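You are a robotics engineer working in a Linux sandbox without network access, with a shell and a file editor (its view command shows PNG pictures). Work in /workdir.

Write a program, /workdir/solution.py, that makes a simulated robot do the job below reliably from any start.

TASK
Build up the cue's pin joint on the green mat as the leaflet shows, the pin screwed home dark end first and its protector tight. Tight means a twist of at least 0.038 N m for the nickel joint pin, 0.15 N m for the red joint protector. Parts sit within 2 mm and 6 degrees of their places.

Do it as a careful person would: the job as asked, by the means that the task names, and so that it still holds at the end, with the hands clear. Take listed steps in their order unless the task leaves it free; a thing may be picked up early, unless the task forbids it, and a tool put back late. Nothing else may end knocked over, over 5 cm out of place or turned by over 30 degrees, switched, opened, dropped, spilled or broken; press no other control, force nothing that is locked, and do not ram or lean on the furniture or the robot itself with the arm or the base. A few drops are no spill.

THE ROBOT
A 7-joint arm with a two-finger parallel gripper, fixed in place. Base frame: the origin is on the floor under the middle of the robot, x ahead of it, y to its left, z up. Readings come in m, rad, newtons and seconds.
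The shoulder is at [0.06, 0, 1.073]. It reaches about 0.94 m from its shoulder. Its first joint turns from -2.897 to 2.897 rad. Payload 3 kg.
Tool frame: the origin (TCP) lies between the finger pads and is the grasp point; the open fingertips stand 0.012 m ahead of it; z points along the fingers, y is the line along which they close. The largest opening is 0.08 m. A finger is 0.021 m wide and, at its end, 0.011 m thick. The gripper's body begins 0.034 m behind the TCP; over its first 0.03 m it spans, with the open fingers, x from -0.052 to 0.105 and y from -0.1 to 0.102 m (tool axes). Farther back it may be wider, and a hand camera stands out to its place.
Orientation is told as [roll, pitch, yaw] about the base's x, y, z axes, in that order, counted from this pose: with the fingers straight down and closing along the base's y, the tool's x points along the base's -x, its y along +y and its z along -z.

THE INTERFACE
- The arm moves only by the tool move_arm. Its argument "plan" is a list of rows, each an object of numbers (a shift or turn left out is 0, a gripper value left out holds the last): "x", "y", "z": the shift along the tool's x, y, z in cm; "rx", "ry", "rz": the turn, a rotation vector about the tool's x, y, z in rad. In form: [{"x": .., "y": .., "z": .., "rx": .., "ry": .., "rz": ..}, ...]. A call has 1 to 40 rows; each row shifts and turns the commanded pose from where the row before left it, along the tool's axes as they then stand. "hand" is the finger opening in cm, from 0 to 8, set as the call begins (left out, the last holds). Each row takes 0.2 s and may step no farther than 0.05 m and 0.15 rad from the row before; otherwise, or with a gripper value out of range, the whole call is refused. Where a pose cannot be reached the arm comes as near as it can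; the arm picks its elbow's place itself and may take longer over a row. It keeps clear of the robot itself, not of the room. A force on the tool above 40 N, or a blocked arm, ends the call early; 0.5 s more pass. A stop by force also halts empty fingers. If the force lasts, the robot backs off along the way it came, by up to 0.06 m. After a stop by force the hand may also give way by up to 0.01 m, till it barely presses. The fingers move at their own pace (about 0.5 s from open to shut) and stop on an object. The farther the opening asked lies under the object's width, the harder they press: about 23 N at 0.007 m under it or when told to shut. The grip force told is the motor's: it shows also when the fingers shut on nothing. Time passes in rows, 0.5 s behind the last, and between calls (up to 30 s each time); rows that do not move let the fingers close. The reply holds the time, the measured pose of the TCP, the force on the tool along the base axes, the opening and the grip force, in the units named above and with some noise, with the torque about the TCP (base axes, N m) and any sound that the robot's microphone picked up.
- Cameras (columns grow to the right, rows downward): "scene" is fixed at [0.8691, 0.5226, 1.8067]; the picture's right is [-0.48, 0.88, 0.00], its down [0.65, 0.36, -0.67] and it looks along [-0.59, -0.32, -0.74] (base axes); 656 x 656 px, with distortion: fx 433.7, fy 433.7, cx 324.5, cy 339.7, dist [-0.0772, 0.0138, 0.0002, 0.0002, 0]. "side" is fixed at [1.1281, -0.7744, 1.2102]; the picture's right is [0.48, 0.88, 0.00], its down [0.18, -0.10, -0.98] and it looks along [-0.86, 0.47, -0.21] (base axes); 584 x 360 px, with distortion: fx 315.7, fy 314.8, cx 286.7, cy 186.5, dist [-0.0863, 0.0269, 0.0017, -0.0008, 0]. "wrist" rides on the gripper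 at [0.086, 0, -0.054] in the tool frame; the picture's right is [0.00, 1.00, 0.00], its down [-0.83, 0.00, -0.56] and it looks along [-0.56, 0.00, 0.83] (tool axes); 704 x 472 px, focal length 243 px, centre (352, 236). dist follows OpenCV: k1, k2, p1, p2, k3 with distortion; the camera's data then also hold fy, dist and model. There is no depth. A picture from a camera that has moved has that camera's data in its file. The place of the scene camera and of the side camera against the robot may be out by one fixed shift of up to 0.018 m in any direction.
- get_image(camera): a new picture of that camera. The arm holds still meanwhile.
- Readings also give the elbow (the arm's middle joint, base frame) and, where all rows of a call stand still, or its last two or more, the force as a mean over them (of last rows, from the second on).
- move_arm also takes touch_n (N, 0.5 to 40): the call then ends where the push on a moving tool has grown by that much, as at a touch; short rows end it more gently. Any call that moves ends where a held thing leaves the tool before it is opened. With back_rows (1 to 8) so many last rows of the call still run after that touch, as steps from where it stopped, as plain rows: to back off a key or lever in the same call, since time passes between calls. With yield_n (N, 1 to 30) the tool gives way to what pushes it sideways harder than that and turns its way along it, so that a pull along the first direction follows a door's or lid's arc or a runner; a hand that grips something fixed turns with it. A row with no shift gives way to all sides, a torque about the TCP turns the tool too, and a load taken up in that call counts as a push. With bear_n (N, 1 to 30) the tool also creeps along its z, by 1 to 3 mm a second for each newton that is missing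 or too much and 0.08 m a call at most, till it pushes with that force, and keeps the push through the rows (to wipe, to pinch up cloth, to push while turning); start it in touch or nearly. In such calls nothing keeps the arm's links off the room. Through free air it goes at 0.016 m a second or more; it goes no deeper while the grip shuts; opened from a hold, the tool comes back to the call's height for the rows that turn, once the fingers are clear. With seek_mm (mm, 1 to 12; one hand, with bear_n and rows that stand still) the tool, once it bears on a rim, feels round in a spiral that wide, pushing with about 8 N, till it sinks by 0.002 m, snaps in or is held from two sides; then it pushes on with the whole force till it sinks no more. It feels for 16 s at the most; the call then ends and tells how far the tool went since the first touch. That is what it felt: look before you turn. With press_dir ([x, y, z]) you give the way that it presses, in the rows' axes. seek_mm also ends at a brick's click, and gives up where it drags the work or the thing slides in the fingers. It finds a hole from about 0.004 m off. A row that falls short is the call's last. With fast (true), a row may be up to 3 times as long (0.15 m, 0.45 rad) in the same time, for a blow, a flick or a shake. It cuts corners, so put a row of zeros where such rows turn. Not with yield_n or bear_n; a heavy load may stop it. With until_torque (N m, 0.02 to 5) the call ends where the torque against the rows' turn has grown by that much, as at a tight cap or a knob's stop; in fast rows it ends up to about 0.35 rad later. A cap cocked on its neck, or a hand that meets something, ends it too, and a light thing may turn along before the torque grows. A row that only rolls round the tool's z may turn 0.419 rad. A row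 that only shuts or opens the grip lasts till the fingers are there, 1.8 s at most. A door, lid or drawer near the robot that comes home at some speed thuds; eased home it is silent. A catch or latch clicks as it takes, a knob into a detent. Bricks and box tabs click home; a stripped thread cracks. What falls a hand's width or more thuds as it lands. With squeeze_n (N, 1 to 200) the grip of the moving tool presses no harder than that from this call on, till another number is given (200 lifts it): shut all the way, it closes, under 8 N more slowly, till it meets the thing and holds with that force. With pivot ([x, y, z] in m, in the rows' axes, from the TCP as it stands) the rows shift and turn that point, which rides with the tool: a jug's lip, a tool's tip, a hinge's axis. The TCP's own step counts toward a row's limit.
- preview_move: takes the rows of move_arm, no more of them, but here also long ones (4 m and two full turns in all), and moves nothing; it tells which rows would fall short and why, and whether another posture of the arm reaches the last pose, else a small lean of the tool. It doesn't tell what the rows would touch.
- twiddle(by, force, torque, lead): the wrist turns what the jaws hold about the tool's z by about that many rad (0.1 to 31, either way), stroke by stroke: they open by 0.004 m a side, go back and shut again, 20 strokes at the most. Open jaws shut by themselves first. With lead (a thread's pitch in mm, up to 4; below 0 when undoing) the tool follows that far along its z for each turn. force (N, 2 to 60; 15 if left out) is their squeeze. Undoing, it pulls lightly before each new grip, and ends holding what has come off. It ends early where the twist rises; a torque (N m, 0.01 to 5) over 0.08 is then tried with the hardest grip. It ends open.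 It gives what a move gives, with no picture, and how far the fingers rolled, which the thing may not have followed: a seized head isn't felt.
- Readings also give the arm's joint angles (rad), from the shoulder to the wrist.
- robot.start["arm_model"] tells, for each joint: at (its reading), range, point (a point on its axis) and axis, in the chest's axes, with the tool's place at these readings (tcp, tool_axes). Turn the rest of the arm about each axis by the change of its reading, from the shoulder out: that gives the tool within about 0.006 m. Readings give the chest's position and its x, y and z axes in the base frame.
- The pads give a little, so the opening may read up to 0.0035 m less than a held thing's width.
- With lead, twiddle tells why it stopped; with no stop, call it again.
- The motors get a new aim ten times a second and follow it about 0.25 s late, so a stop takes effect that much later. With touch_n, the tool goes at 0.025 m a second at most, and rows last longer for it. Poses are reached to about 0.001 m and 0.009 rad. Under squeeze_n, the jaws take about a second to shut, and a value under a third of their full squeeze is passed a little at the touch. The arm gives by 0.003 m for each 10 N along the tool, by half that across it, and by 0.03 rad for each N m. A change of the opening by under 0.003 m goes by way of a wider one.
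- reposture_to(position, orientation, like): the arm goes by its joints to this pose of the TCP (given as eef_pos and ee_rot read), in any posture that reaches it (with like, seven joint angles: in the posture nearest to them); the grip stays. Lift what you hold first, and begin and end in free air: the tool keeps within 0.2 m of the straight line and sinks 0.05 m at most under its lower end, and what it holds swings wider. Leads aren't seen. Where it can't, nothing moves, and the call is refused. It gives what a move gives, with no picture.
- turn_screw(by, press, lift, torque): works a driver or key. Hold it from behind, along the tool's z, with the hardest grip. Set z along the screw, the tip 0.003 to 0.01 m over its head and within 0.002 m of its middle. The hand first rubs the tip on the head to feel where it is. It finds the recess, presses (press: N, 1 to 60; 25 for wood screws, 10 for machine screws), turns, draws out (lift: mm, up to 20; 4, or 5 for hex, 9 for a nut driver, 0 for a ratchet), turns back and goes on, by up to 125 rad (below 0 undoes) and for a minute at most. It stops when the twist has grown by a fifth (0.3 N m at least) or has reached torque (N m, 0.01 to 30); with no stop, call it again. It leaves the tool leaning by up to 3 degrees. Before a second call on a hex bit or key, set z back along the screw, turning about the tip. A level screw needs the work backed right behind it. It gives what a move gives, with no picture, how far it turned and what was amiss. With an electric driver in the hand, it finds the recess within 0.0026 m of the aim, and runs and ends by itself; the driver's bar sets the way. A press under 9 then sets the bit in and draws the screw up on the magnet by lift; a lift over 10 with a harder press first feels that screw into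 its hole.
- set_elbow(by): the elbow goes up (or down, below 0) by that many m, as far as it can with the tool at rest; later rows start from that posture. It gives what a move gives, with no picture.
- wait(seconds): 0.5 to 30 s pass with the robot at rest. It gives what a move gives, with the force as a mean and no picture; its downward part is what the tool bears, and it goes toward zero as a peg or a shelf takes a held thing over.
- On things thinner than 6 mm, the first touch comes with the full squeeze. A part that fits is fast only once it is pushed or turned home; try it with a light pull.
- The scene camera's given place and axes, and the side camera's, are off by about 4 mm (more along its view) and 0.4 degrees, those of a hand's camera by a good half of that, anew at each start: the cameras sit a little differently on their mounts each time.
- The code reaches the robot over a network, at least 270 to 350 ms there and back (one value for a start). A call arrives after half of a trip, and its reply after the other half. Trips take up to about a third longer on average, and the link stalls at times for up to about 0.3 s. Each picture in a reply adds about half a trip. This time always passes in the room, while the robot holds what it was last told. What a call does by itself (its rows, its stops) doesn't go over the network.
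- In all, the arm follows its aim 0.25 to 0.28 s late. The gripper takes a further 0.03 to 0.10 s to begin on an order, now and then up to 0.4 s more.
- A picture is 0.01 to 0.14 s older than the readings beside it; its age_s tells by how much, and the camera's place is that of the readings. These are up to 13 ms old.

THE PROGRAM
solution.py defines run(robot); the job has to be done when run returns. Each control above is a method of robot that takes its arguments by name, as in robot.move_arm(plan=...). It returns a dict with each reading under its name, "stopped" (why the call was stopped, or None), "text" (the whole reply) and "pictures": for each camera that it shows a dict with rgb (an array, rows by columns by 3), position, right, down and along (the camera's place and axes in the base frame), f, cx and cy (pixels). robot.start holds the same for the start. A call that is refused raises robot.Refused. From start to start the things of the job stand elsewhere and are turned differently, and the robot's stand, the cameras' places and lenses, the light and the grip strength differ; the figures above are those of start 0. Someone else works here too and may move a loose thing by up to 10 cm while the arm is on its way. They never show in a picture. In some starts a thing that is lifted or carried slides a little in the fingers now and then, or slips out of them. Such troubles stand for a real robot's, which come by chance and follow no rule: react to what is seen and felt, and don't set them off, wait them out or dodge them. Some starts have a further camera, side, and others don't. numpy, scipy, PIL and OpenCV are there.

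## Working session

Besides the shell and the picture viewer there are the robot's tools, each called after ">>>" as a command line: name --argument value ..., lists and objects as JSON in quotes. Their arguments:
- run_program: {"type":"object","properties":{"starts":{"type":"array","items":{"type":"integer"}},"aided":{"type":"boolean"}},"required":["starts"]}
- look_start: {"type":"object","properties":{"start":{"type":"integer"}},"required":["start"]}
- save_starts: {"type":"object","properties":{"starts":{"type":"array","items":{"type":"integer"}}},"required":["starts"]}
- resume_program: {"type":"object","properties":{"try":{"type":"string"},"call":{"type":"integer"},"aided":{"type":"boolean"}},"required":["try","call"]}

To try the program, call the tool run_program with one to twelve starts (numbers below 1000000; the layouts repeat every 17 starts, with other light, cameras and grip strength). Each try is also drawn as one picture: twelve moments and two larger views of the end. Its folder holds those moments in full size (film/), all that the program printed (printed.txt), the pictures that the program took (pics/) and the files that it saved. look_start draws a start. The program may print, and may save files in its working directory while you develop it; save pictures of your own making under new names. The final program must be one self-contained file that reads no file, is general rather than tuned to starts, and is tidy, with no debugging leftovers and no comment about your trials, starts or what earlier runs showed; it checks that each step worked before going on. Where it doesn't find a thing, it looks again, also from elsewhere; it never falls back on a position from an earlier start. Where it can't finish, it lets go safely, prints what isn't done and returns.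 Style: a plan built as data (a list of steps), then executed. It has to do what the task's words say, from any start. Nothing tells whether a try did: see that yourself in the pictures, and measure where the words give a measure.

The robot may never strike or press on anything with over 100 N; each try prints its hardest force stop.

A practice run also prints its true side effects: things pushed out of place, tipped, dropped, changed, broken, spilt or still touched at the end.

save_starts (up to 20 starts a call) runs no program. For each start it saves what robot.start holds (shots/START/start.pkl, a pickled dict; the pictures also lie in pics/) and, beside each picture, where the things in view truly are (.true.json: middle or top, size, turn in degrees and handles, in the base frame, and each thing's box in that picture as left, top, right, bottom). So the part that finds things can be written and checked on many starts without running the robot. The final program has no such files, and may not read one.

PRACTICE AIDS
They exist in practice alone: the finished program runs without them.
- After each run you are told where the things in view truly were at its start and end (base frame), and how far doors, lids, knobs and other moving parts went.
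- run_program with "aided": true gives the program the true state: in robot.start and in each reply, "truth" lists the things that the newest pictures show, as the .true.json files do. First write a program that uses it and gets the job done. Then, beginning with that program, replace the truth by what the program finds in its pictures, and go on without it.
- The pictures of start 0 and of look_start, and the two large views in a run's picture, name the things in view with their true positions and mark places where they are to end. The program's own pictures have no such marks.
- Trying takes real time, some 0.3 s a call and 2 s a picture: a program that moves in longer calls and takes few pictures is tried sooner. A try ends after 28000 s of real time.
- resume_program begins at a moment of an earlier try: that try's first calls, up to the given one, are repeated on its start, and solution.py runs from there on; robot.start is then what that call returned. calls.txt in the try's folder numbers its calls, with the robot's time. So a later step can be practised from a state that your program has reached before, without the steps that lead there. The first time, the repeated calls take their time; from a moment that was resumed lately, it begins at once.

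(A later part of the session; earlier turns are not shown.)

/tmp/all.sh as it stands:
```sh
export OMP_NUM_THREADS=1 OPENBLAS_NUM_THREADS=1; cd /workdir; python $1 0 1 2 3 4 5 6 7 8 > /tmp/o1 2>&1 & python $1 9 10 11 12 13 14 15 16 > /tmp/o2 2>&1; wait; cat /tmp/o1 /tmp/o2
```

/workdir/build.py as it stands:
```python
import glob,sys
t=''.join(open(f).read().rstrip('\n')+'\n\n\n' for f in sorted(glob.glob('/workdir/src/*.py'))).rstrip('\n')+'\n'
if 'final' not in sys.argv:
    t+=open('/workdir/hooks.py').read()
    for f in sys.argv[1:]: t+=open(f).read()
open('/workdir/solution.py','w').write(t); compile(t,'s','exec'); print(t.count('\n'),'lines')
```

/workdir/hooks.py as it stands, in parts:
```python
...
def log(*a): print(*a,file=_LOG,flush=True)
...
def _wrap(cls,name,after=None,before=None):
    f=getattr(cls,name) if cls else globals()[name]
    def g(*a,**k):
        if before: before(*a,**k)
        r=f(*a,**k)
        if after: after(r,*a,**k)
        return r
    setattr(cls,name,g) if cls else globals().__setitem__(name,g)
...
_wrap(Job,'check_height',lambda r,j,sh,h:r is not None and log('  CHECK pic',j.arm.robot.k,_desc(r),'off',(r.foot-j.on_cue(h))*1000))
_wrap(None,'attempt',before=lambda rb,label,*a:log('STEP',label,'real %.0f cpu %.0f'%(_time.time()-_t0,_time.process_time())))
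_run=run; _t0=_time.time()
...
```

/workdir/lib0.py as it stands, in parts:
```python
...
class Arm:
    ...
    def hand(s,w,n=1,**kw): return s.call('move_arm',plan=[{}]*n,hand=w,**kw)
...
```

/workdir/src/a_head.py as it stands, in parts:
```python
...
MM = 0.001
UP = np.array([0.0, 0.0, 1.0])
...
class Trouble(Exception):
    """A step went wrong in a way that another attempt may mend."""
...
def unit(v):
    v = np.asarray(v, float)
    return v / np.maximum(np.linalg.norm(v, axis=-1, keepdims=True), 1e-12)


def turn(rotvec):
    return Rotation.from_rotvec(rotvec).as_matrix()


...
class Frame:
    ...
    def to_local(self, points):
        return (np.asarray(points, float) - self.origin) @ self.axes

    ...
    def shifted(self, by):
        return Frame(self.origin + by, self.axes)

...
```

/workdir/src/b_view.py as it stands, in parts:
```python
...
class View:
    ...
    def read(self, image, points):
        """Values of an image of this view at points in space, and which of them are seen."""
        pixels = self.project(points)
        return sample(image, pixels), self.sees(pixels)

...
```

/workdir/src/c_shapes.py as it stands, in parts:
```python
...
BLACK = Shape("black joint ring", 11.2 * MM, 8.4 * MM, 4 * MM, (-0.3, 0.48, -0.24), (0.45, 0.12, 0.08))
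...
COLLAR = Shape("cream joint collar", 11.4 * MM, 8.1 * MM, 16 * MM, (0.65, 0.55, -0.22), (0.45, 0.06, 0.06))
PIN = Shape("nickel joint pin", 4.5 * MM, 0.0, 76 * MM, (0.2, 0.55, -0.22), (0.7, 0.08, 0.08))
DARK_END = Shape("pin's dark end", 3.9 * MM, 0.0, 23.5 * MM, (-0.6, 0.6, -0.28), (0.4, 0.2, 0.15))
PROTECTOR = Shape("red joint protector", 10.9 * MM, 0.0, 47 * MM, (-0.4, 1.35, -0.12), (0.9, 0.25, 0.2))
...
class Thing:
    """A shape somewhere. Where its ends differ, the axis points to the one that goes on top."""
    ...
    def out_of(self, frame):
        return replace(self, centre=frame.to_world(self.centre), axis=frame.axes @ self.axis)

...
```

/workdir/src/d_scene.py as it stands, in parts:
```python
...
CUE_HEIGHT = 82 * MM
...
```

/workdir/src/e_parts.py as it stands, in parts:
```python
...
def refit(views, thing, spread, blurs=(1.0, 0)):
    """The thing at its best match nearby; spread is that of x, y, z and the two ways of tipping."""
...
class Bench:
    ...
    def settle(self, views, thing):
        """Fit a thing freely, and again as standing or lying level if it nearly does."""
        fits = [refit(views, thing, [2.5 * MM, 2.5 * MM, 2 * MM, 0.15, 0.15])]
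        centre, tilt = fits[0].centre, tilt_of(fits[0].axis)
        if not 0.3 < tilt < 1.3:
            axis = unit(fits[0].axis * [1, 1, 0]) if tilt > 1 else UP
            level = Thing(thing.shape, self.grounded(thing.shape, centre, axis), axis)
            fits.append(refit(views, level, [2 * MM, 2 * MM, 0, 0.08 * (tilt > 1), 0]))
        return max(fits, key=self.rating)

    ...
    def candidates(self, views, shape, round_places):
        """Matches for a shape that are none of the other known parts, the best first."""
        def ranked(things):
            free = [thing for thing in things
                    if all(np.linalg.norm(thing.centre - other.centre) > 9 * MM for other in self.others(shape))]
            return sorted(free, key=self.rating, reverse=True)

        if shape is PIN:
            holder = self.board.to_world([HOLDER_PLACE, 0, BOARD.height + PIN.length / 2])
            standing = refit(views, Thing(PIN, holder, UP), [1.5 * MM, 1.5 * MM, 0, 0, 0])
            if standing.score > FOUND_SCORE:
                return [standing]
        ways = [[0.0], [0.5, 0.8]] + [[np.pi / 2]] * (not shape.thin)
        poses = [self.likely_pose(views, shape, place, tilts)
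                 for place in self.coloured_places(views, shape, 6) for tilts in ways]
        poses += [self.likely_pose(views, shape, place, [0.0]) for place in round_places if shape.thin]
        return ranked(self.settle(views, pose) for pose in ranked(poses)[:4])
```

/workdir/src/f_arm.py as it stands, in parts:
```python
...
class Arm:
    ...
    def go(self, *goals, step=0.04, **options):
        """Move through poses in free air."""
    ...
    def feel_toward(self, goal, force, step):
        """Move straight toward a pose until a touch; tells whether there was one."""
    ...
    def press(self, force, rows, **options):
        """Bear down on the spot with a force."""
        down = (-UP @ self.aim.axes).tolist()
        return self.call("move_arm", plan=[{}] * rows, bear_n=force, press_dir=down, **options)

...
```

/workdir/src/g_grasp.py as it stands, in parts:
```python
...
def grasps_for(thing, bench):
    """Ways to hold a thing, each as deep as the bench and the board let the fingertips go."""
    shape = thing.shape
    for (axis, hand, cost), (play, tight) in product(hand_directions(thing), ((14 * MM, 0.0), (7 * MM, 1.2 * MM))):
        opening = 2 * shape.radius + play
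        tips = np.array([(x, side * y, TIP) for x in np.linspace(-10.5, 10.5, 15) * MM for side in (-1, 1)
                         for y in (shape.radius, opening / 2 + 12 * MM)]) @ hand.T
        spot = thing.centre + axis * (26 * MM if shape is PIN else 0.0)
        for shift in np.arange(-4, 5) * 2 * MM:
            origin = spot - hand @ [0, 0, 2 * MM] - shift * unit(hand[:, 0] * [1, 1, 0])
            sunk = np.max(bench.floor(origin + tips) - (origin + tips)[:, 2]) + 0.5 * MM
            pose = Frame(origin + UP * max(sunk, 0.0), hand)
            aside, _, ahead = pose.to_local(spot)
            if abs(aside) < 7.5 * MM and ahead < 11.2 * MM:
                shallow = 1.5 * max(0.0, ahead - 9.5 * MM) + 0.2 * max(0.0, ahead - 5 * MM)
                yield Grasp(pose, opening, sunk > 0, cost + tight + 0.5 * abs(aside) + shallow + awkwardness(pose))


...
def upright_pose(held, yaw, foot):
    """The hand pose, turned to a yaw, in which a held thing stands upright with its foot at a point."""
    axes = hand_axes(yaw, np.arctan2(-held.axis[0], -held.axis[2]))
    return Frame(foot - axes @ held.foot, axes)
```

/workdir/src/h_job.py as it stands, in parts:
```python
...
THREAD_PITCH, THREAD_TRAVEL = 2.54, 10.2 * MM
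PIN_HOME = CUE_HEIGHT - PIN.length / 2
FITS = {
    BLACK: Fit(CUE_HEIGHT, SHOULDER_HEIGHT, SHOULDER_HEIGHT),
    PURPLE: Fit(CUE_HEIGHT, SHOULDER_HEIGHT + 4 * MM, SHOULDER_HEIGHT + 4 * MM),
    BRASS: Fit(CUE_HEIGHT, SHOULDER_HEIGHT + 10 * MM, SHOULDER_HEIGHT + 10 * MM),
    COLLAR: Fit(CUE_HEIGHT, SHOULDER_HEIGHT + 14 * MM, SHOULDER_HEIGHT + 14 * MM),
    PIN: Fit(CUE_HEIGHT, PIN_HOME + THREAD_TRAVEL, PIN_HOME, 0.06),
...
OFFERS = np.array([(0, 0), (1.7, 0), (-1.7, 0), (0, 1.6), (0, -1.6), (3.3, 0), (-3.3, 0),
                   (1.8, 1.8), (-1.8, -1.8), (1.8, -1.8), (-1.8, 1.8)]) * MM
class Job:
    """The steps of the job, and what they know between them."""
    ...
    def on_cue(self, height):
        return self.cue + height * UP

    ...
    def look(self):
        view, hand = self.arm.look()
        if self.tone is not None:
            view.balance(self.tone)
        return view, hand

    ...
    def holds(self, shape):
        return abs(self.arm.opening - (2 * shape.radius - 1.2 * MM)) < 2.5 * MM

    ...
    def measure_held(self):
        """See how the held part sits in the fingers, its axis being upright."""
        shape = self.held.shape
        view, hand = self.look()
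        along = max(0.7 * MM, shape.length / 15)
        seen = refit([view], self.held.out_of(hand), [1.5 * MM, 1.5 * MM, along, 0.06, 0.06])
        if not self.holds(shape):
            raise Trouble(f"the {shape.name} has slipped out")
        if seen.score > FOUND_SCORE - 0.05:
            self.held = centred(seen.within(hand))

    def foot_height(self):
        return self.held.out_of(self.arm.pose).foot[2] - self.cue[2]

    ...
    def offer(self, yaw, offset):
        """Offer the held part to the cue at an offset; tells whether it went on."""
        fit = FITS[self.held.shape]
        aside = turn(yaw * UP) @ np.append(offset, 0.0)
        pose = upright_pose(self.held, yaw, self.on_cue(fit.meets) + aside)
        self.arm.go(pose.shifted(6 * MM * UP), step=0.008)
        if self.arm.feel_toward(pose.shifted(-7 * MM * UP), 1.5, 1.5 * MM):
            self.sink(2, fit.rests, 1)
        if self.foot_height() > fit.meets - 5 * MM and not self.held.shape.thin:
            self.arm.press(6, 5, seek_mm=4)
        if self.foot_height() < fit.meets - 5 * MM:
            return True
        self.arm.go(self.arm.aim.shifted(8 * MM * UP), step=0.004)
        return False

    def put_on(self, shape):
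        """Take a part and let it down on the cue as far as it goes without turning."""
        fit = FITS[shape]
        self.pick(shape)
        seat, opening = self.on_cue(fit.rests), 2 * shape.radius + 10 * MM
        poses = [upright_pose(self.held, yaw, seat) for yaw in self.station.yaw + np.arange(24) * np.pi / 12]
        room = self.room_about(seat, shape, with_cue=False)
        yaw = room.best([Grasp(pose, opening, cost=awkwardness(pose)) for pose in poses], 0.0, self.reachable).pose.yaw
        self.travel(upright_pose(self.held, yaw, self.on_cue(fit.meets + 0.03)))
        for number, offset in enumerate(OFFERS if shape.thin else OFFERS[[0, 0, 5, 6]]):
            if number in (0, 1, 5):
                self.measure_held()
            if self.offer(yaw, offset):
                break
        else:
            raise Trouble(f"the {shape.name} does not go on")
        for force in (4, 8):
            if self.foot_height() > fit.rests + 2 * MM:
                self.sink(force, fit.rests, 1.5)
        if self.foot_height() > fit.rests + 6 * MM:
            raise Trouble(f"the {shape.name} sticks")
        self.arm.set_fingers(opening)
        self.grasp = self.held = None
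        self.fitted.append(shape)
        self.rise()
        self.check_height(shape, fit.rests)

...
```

```bash
cd /workdir && sed -i 's/DARK_END = Shape.*/DARK_END = Shape("pin'"'"'s dark end", 3.9 * MM, 0.0, 23.5 * MM, (-0.7, 0.65, -0.18), (0.45, 0.2, 0.15))/' src/c_shapes.py && bash /tmp/all.sh /tmp/gr.py | cut -c1-270
```

```text
0  | bla c5.0 y-0.0 l-0 w36 x-0 z10 p-0 | pur c5.0 y-0.0 l-0 w37 x-0 z9 p-0 | bra c5.0 y0.8 l0 w37 x0 z10 p0 | cre c5.0 y-0.2 l-28 w37 x-6 z5 p-0 | nic c5.0 y-0.3 l-0 w23 x0 z28 p-0 | red c5.0 y-0.0 l24 w36 x-1 z6 p-66 1s
1  | bla c2.5 y-0.3 l0 w36 x4 z10 p-0 | pur c5.0 y-0.3 l0 w37 x0 z10 p-0 | bra c4.7 y-0.2 l-27 w37 x-4 z9 p-0 | cre c2.8 y0.3 l-0 w37 x-6 z4 p-0 | nic c5.0 y-0.5 l-0 w23 x-0 z28 p0 | red c5.0 y0.0 l-0 w36 x0 z2 p-0 2s
2  | bla c-0.5 y0.0 l-0 w36 x-0 z10 p-0 | pur c5.0 y0.8 l-0 w37 x2 z9 p-0 | bra c4.2 y0.0 l-0 w37 x-0 z10 p-0 | cre c5.0 y-0.3 l-0 w37 x-0 z4 p-0 | nic c5.0 y-0.3 l0 w23 x-0 z28 p-0 | red c5.0 y0.0 l0 w36 x0 z2 p-0 1s
3  | bla c5.0 y-0.0 l21 w36 x-1 z10 p-6 | pur c5.0 y-0.3 l-0 w37 x-0 z9 p-0 | bra c5.0 y-0.5 l0 w37 x-6 z10 p-0 | cre c3.2 y-0.3 l-8 w37 x-3 z9 p-0 | nic c5.0 y-0.3 l-0 w23 x-0 z28 p-0 | red c5.0 y-0.3 l-0 w36 x0 z2 p-0 1s
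4  | bla c5.0 y0.3 l-0 w36 x-0 z10 p-0 | pur c5.0 y1.4 l-39 w37 x1 z7 p6 | bra c3.0 y1.0 l-0 w37 x-2 z10 p-0 | cre c-0.4 y0.1 l-36 w37 x5 z9 p54 | nic c5.0 y-0.3 l-0 w23 x0 z28 p-0 | red c5.0 y-0.3 l-0 w36 x0 z2 p-0 2s
5  | bla c4.2 y1.6 l0 w36 x2 z10 p-0 | pur c5.0 y0.0 l-0 w37 x-0 z9 p-0 | bra c5.0 y-0.3 l-0 w37 x-0 z10 p-0 | cre c5.0 y0.0 l-0 w37 x-0 z4 p-0 | nic c5.0 y-0.3 l-0 w23 x-0 z28 p-0 | red c5.0 y-0.3 l20 w36 x-0 z2 p20 1s
6  | bla c5.0 y-0.3 l-0 w36 x-0 z10 p-0 | pur c5.0 y0.3 l-0 w37 x-0 z9 p-0 | bra c5.0 y-1.3 l0 w37 x0 z10 p-0 | cre c5.0 y-0.0 l-0 w37 x-0 z4 p0 | nic c5.0 y-0.3 l-0 w23 x0 z28 p-0 | red c5.0 y-0.3 l0 w36 x-4 z2 p-0 1s
7  | bla c4.4 y0.0 l-24 w36 x-4 z10 p6 | pur c5.0 y-0.3 l-0 w37 x-0 z9 p-0 | bra c5.0 y0.0 l-0 w37 x-0 z11 p-0 | cre c5.0 y-0.3 l-0 w37 x-0 z4 p0 | nic c5.0 y-0.3 l-0 w23 x-0 z28 p-0 | red c5.0 y0.0 l-0 w36 x0 z2 p-0 1s
8  | bla c2.5 y-0.0 l-0 w36 x-0 z10 p-0 | pur c5.0 y-0.3 l0 w37 x0 z9 p-0 | bra c5.0 y-0.0 l-0 w37 x-0 z11 p-0 | cre c5.0 y-0.3 l-0 w37 x-0 z5 p-0 | nic c5.0 y-0.3 l-0 w23 x0 z28 p-0 | red c4.8 y-0.5 l20 w36 x0 z2 p20 1s
9  | bla c5.0 y-0.0 l-0 w36 x-0 z11 p-0 | pur c5.0 y-0.0 l-0 w37 x-0 z9 p-0 | bra c5.0 y0.3 l0 w37 x0 z10 p-0 | cre c5.0 y-0.3 l-0 w37 x-0 z3 p-0 | nic c5.0 y-0.3 l-0 w23 x0 z28 p-0 | red c5.0 y-0.0 l-0 w36 x0 z2 p-0 1s
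10  | bla c0.4 y0.3 l-0 w29 x-0 z10 p-0 | pur c5.0 y-0.3 l0 w37 x0 z9 p-0 | bra c5.0 y-0.5 l0 w37 x0 z11 p-0 | cre c5.0 y-0.3 l-0 w37 x-0 z4 p-0 | nic c5.0 y-0.5 l-0 w23 x0 z28 p0 | red c5.0 y-0.5 l-0 w36 x0 z2 p-0 1s
11  | bla c5.0 y0.3 l-0 w36 x-0 z10 p-0 | pur c5.0 y0.3 l-0 w37 x-0 z9 p-0 | bra c5.0 y-0.0 l0 w37 x0 z10 p-0 | cre c5.0 y-0.3 l0 w37 x0 z4 p0 | nic c5.0 y-0.0 l-0 w23 x0 z28 p-0 | red c5.0 y0.5 l-0 w36 x0 z2 p-0 1s
12  | bla c5.0 y-0.5 l-0 w36 x-0 z10 p-0 | pur c5.0 y-1.0 l0 w37 x0 z9 p0 | bra c5.0 y-0.3 l-0 w37 x-0 z10 p0 | cre c5.0 y-0.0 l-0 w37 x-0 z5 p-0 | nic c5.0 y-0.3 l-0 w23 x0 z28 p0 | red c5.0 y-0.3 l-0 w36 x0 z2 p-0 1s
13  | bla c5.0 y-0.8 l-0 w36 x-0 z10 p-0 | pur c5.0 y-1.0 l0 w37 x0 z9 p0 | bra c3.9 y1.0 l-0 w37 x-0 z10 p0 | cre c5.0 y-0.3 l-0 w37 x-0 z5 p-0 | nic c5.0 y-0.3 l-0 w23 x0 z28 p-0 | red c5.0 y-0.0 l-0 w36 x0 z2 p-0 1s
14  | bla c4.6 y-0.8 l-0 w36 x-0 z10 p-0 | pur c5.0 y-0.3 l-0 w37 x-0 z10 p-0 | bra c5.0 y3.2 l-45 w37 x-2 z9 p-0 | cre c5.0 y0.3 l-0 w37 x-0 z4 p-0 | nic c5.0 y0.0 l0 w23 x0 z28 p-0 | red c5.0 y-0.3 l-0 w36 x0 z2 p-0 1s
15  | bla c5.0 y-0.3 l0 w36 x0 z10 p-0 | pur c5.0 y-0.0 l-20 w37 x4 z8 p11 | bra c5.0 y1.6 l0 w37 x4 z10 p-0 | cre c4.9 y-0.1 l-27 w37 x-1 z4 p-0 | nic c5.0 y-0.3 l-0 w23 x-0 z28 p0 | red c5.0 y0.3 l-0 w36 x0 z2 p-0 1s
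16  | bla c5.0 y-1.3 l0 w36 x0 z11 p0 | pur c5.0 y-0.0 l-0 w37 x-0 z9 p-0 | bra c4.1 y-0.0 l-0 w37 x-4 z11 p0 | cre c5.0 y-0.8 l-0 w37 x-0 z5 p-0 | nic c5.0 y-0.3 l-0 w23 x0 z28 p-0 | red c5.0 y-0.0 l-0 w36 x0 z2 p-0 1s
```

```bash
cd /workdir && python - <<'E'
def sub(p,*pairs):
    t=open('/workdir/'+p).read()
    for a,b in zip(pairs[::2],pairs[1::2]):
        assert a in t,(p,a); t=t.replace(a,b)
    open('/workdir/'+p,'w').write(t)
open('/workdir/sub.py','w').write('''def sub(p,*pairs):
    t=open('/workdir/'+p).read()
    for a,b in zip(pairs[::2],pairs[1::2]):
        assert a in t,(p,a); t=t.replace(a,b)
    open('/workdir/'+p,'w').write(t)
''')
sub('src/c_shapes.py','4.5 * MM, 0.0, 76 * MM','4.5 * MM, 0.0, 74 * MM')
sub('src/g_grasp.py','(26 * MM if shape is PIN','(10 * MM if shape is PIN')
sub('src/e_parts.py','''        fits = [refit(views, thing, [2.5''','''        if thing.shape is PIN and not thing.lying:
            return refit(views, thing, [1.5 * MM, 1.5 * MM, 0, 0, 0])
        fits = [refit(views, thing, [2.5''',
'''            standing = refit(views, Thing(PIN, holder, UP), [1.5 * MM, 1.5 * MM, 0, 0, 0])''','''            standing = self.settle(views, Thing(PIN, holder, UP))''')
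sub('src/h_job.py','PIN_HOME = CUE_HEIGHT - PIN.length / 2','PIN_HOME = 44 * MM',
'''        along = max(0.7 * MM, shape.length / 15)
        seen = refit([view], self.held.out_of(hand), [1.5 * MM, 1.5 * MM, along, 0.06, 0.06])
''','''        thing = self.held.out_of(hand)
        if shape is PIN:
            end = Thing(DARK_END, thing.foot + thing.axis * DARK_END.length / 2, thing.axis)
            end = refit([view], end, [4 * MM, 4 * MM, 0, 0.03, 0.03], blurs=(2.0, 1.0, 0))
            axis = unit(thing.centre + thing.axis * (thing.axis @ (hand.origin - thing.centre)) - end.centre)
            seen = Thing(PIN, end.centre + axis * (PIN.length - DARK_END.length) / 2, axis, end.score)
        else:
            seen = refit([view], thing, [1.5 * MM, 1.5 * MM, 0, 0.04, 0.04])
''',
'''        if self.foot_height() > fit.meets - 5 * MM and not self.held.shape.thin:
            self.arm.press(6, 5, seek_mm=4)
''','',
'OFFERS if shape.thin else OFFERS[[0, 0, 5, 6]]','OFFERS')
sub('hooks.py',"_wrap(None,'attempt',before","""def _truth(j):
    t=_T.get(j.held.shape.name)
    if t: log('  TRUE in hand',j.arm.pose.to_local(t['centre'])*1000,'tilt',t['tilt'],'centre',t['centre'])
_wrap(Job,'measure_held',lambda r,j,*a:_truth(j))
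_wrap(None,'attempt',before""")
E
cat > exp1.py <<'E'

_offer=Job.offer; _done=set()
def _exp(j,yaw,offset):
    sh=j.held.shape; fit=FITS[sh]
    if sh not in _done and sh in (BLACK,COLLAR,PIN,PROTECTOR):
        _done.add(sh)
        for o in [(4,0),(-4,0),(0,3),(3,0),(-3,0),(0,-2),(2,0),(-2,0),(1,0),(-1,0),(0,1)]:
            pose=upright_pose(j.held,yaw,j.on_cue(fit.meets)+turn(yaw*UP)@np.append(o,0)*MM)
            j.arm.go(pose.shifted(6*MM*UP),step=0.008)
            touched=j.arm.feel_toward(pose.shifted(-7*MM*UP),1.5,1.5*MM); h0=j.foot_height()-fit.meets
            j.look(); _truth(j); k=j.arm.robot.k
            if touched: j.arm.press(2,10,yield_n=1); j.arm.press(2,10,yield_n=1)
            log('  EXP',sh.name.split()[0],o,'pic',k,'touch',touched,'h %.1f -> %.1f'%(h0*1000,(j.foot_height()-fit.meets)*1000),j.arm.aim.axes.T@((j.held.out_of(j.arm.pose).foot-j.cue)*[1,1,0])*1000)
            j.arm.go(j.arm.aim.shifted((fit.meets+6*MM-j.foot_height())*UP),step=0.004)
            if not j.holds(sh): raise Trouble('lost')
        j.arm.go(j.arm.aim.shifted(20*MM*UP),step=0.008); j.measure_held()
    return _offer(j,yaw,offset)
Job.offer=_exp
ATTEMPTS=2
E
python build.py exp1.py
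```

```text
1463 lines
```

>>> run_program --starts '[11,19,27]' --aided true

```text
start 11: the program ran to its end; ended at 736 s after 359 calls; force stops 0; side effects: none; picture: runs/022_start11/film.png
truly, at the start (base frame, m): black joint ring middle [0.147, 0.521, 0.742], turned -176.0 degrees; purple stitch ring middle [0.166, 0.678, 0.743], turned 95.0 degrees; brass joint ring middle [0.218, 0.548, 0.742], turned -174.0 degrees; cream joint collar middle [0.274, 0.682, 0.748], turned 35.0 degrees; nickel joint pin middle [0.321, 0.603, 0.788], turned 0.0 degrees; red joint protector middle [0.328, 0.724, 0.764], turned 166.0 degrees; blue chalk box middle [-0.01, 0.628, 0.751], turned 8.0 degrees; white mailer right front ear middle [-0.188, 0.567, 0.741], turned to -0.0 degrees (shut 90.0, open 0.0); white mailer right inner wall middle [-0.112, 0.65, 0.741], turned to 0.0 degrees (shut 90.0, open 0.0); white mailer right wall top middle [-0.145, 0.65, 0.741], turned to 0.0 degrees (shut 90.0, open 0.0); white mailer right outer wall middle [-0.178, 0.65, 0.741], turned to -0.0 degrees (shut 90.0, open 0.0); green tip tin middle [-0.01, 0.723, 0.748], turned -6.0 degrees; white mailer front wall middle [-0.295, 0.566, 0.741], turned to 0.0 degrees (shut 90.0, open 0.0); joint parts board middle [0.24, 0.603, 0.755], turned 0.0 degrees
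truly, at the end (base frame, m): black joint ring middle [0.24, 0.753, 0.794], turned 165.0 degrees; purple stitch ring middle [0.24, 0.753, 0.799], turned 80.0 degrees; brass joint ring middle [0.24, 0.753, 0.804], turned -173.0 degrees; cream joint collar middle [0.275, 0.683, 0.748], turned 33.0 degrees; nickel joint pin middle [0.321, 0.603, 0.788], turned 0.0 degrees; red joint protector middle [0.328, 0.724, 0.764], turned 166.0 degrees; joint parts board middle [0.24, 0.603, 0.755], turned 0.0 degrees; pin joint leaflet middle [0.192, 0.928, 0.873], turned -5.0 degrees; cream butt cap middle [0.56, 0.733, 0.872], turned 0.0 degrees; screw-in bumper middle [0.56, 0.733, 0.875], turned 0.0 degrees; cracked sleeve middle [0.56, 0.733, 0.818], turned 0.0 degrees; green tip tin middle [-0.01, 0.723, 0.748], turned -6.0 degrees; blue chalk box middle [-0.01, 0.628, 0.751], turned 8.0 degrees; sleeve middle [0.665, 0.608, 0.772], turned 0.0 degrees; white mailer right inner wall middle [-0.112, 0.65, 0.741], turned to 0.0 degrees (shut 90.0, open 0.0); white mailer right wall top middle [-0.145, 0.65, 0.741], turned to 0.0 degrees (shut 90.0, open 0.0)
truly, parts that move: white mailer right front ear turns from 90 (shut) to 0 (open) degrees: -0 at the start, -0 to -0 on the way, -0 at the end; white mailer right inner wall turns from 90 (shut) to 0 (open) degrees: 0 at the start, 0 to 0 on the way, 0 at the end; white mailer right wall top turns from 90 (shut) to 0 (open) degrees: 0 at the start, 0 to 0 on the way, 0 at the end; white mailer right outer wall turns from 90 (shut) to 0 (open) degrees: -0 at the start, -0 to -0 on the way, -0 at the end; white mailer front wall turns from 90 (shut) to 0 (open) degrees: 0 at the start, 0 to 0 on the way, 0 at the end;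 white mailer right back ear turns from 90 (shut) to 0 (open) degrees: 0 at the start, 0 to 0 on the way, 0 at the end; white mailer right lid wing turns from 90 (shut) to 0 (open) degrees: 0 at the start, 0 to 0 on the way, 0 at the end
put on the cream collar: the hand met something on its way down
put on the cream collar: the cream joint collar does not go on
Not done: put on the cream collar; put in the pin, dark end first; screw the pin home; tighten the pin; put on the protector; screw the protector home; tighten the protector; take the hand away

start 19: the program ran to its end; ended at 1408 s after 573 calls; force stops 0; side effects: none; picture: runs/022_start19/film.png
truly, at the start (base frame, m): black joint ring middle [0.41, 0.553, 0.742], turned 86.0 degrees; purple stitch ring middle [0.232, 0.559, 0.743], turned 123.0 degrees; brass joint ring middle [0.314, 0.456, 0.742], turned -157.0 degrees; cream joint collar middle [0.505, 0.442, 0.748], turned -117.0 degrees; nickel joint pin middle [0.471, 0.503, 0.788], turned 0.0 degrees; red joint protector middle [0.303, 0.563, 0.764], turned 129.0 degrees; white mailer right front ear middle [-0.038, 0.467, 0.741], turned to -0.0 degrees (shut 90.0, open 0.0); white mailer front wall middle [-0.145, 0.466, 0.741], turned to 0.0 degrees (shut 90.0, open 0.0); white mailer right outer wall middle [-0.028, 0.55, 0.741], turned to -0.0 degrees (shut 90.0, open 0.0); white mailer right wall top middle [0.005, 0.55, 0.741], turned to 0.0 degrees (shut 90.0, open 0.0); white mailer middle [-0.145, 0.55, 0.741], turned 0.0 degrees; white mailer right inner wall middle [0.038, 0.55, 0.741], turned to 0.0 degrees (shut 90.0, open 0.0); white mailer left front ear middle [-0.252, 0.467, 0.741], turned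 to -0.0 degrees (shut 90.0, open 0.0); blue chalk box middle [0.14, 0.528, 0.751], turned 8.0 degrees; white mailer right back ear middle [-0.038, 0.633, 0.741], turned to 0.0 degrees (shut 90.0, open 0.0); white mailer back wall middle [-0.145, 0.635, 0.741], turned to -0.0 degrees (shut 90.0, open 0.0)
truly, at the end (base frame, m): purple stitch ring middle [0.39, 0.653, 0.799], turned 62.0 degrees; brass joint ring middle [0.39, 0.653, 0.804], turned -174.0 degrees; cream joint collar middle [0.39, 0.653, 0.814], turned -162.0 degrees; red joint protector middle [0.39, 0.653, 0.847], turned 108.0 degrees; joint parts board middle [0.39, 0.503, 0.755], turned 0.0 degrees; pin joint leaflet middle [0.317, 0.822, 0.873], turned -11.0 degrees; blue chalk box middle [0.14, 0.528, 0.751], turned 8.0 degrees; screw-in bumper middle [0.71, 0.633, 0.875], turned 0.0 degrees; cream butt cap middle [0.71, 0.633, 0.872], turned 0.0 degrees; green tip tin middle [0.14, 0.623, 0.748], turned -6.0 degrees; cracked sleeve middle [0.71, 0.633, 0.818], turned 0.0 degrees; white mailer right inner wall middle [0.038, 0.55, 0.741], turned to 0.0 degrees (shut 90.0, open 0.0)
truly, parts that move: white mailer right front ear turns from 90 (shut) to 0 (open) degrees: -0 at the start, -0 to -0 on the way, -0 at the end; white mailer front wall turns from 90 (shut) to 0 (open) degrees: 0 at the start, 0 to 0 on the way, 0 at the end; white mailer right outer wall turns from 90 (shut) to 0 (open) degrees: -0 at the start, -0 to -0 on the way, -0 at the end; white mailer right wall top turns from 90 (shut) to 0 (open) degrees: 0 at the start, 0 to 0 on the way, 0 at the end; white mailer right inner wall turns from 90 (shut) to 0 (open) degrees: 0 at the start, 0 to 0 on the way, 0 at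 the end; white mailer left front ear turns from 90 (shut) to 0 (open) degrees: -0 at the start, -0 to -0 on the way, -0 at the end; white mailer right back ear turns from 90 (shut) to 0 (open) degrees: 0 at the start, 0 to 0 on the way, 0 at the end; white mailer back wall turns from 90 (shut) to 0 (open) degrees: -0 at the start, -0 to -0 on the way, -0 at the end
put on the cream collar: the hand met something on its way down
The pin joint is built.

start 27: the program ran to its end; ended at 1591 s after 686 calls; force stops 0; side effects: none; picture: runs/022_start27/film.png
truly, at the start (base frame, m): black joint ring middle [0.399, 0.508, 0.742], turned 83.0 degrees; brass joint ring middle [0.535, 0.514, 0.742], turned -35.0 degrees; cream joint collar middle [0.438, 0.519, 0.748], turned 102.0 degrees; nickel joint pin middle [0.471, 0.453, 0.788], turned 0.0 degrees; red joint protector middle [0.383, 0.382, 0.764], turned -133.0 degrees; joint parts board middle [0.39, 0.453, 0.755], turned 0.0 degrees
truly, at the end (base frame, m): black joint ring middle [0.39, 0.603, 0.794], turned 56.0 degrees; purple stitch ring middle [0.39, 0.603, 0.799], turned -17.0 degrees; brass joint ring middle [0.39, 0.603, 0.804], turned -37.0 degrees; cream joint collar middle [0.39, 0.603, 0.814], turned 101.0 degrees; red joint protector middle [0.39, 0.603, 0.847], turned -113.0 degrees; joint parts board middle [0.39, 0.453, 0.755], turned 0.0 degrees; blue chalk box middle [0.14, 0.478, 0.751], turned 8.0 degrees; screw-in bumper middle [0.71, 0.583, 0.875], turned 0.0 degrees; cream butt cap middle [0.71, 0.583, 0.872], turned 0.0 degrees; green tip tin middle [0.14, 0.573, 0.748], turned -6.0 degrees; black stitch ring middle [0.71, 0.583, 0.853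], turned 0.0 degrees; pin joint leaflet middle [0.342, 0.814, 0.873], turned 2.0 degrees; cracked sleeve middle [0.71, 0.583, 0.818], turned 0.0 degrees; white mailer right inner wall middle [0.038, 0.5, 0.741], turned to 0.0 degrees (shut 90.0, open 0.0)
truly, parts that move: white mailer right inner wall turns from 90 (shut) to 0 (open) degrees: 0 at the start, 0 to 0 on the way, 0 at the end; white mailer right outer wall turns from 90 (shut) to 0 (open) degrees: -0 at the start, -0 to -0 on the way, -0 at the end; white mailer right wall top turns from 90 (shut) to 0 (open) degrees: 0 at the start, 0 to 0 on the way, 0 at the end; white mailer right back ear turns from 90 (shut) to 0 (open) degrees: 0 at the start, 0 to 0 on the way, 0 at the end; white mailer right front ear turns from 90 (shut) to 0 (open) degrees: -0 at the start, -0 to -0 on the way, -0 at the end; white mailer right lid wing turns from 90 (shut) to 0 (open) degrees: 0 at the start, 0 to 0 on the way, 0 at the end; white mailer front wall turns from 90 (shut) to 0 (open) degrees: 0 at the start, 0 to 0 on the way, 0 at the end
put on the black joint ring: the black joint ring does not go on
put on the brass joint ring: the brass joint ring is no longer where it was
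The pin joint is built.
```

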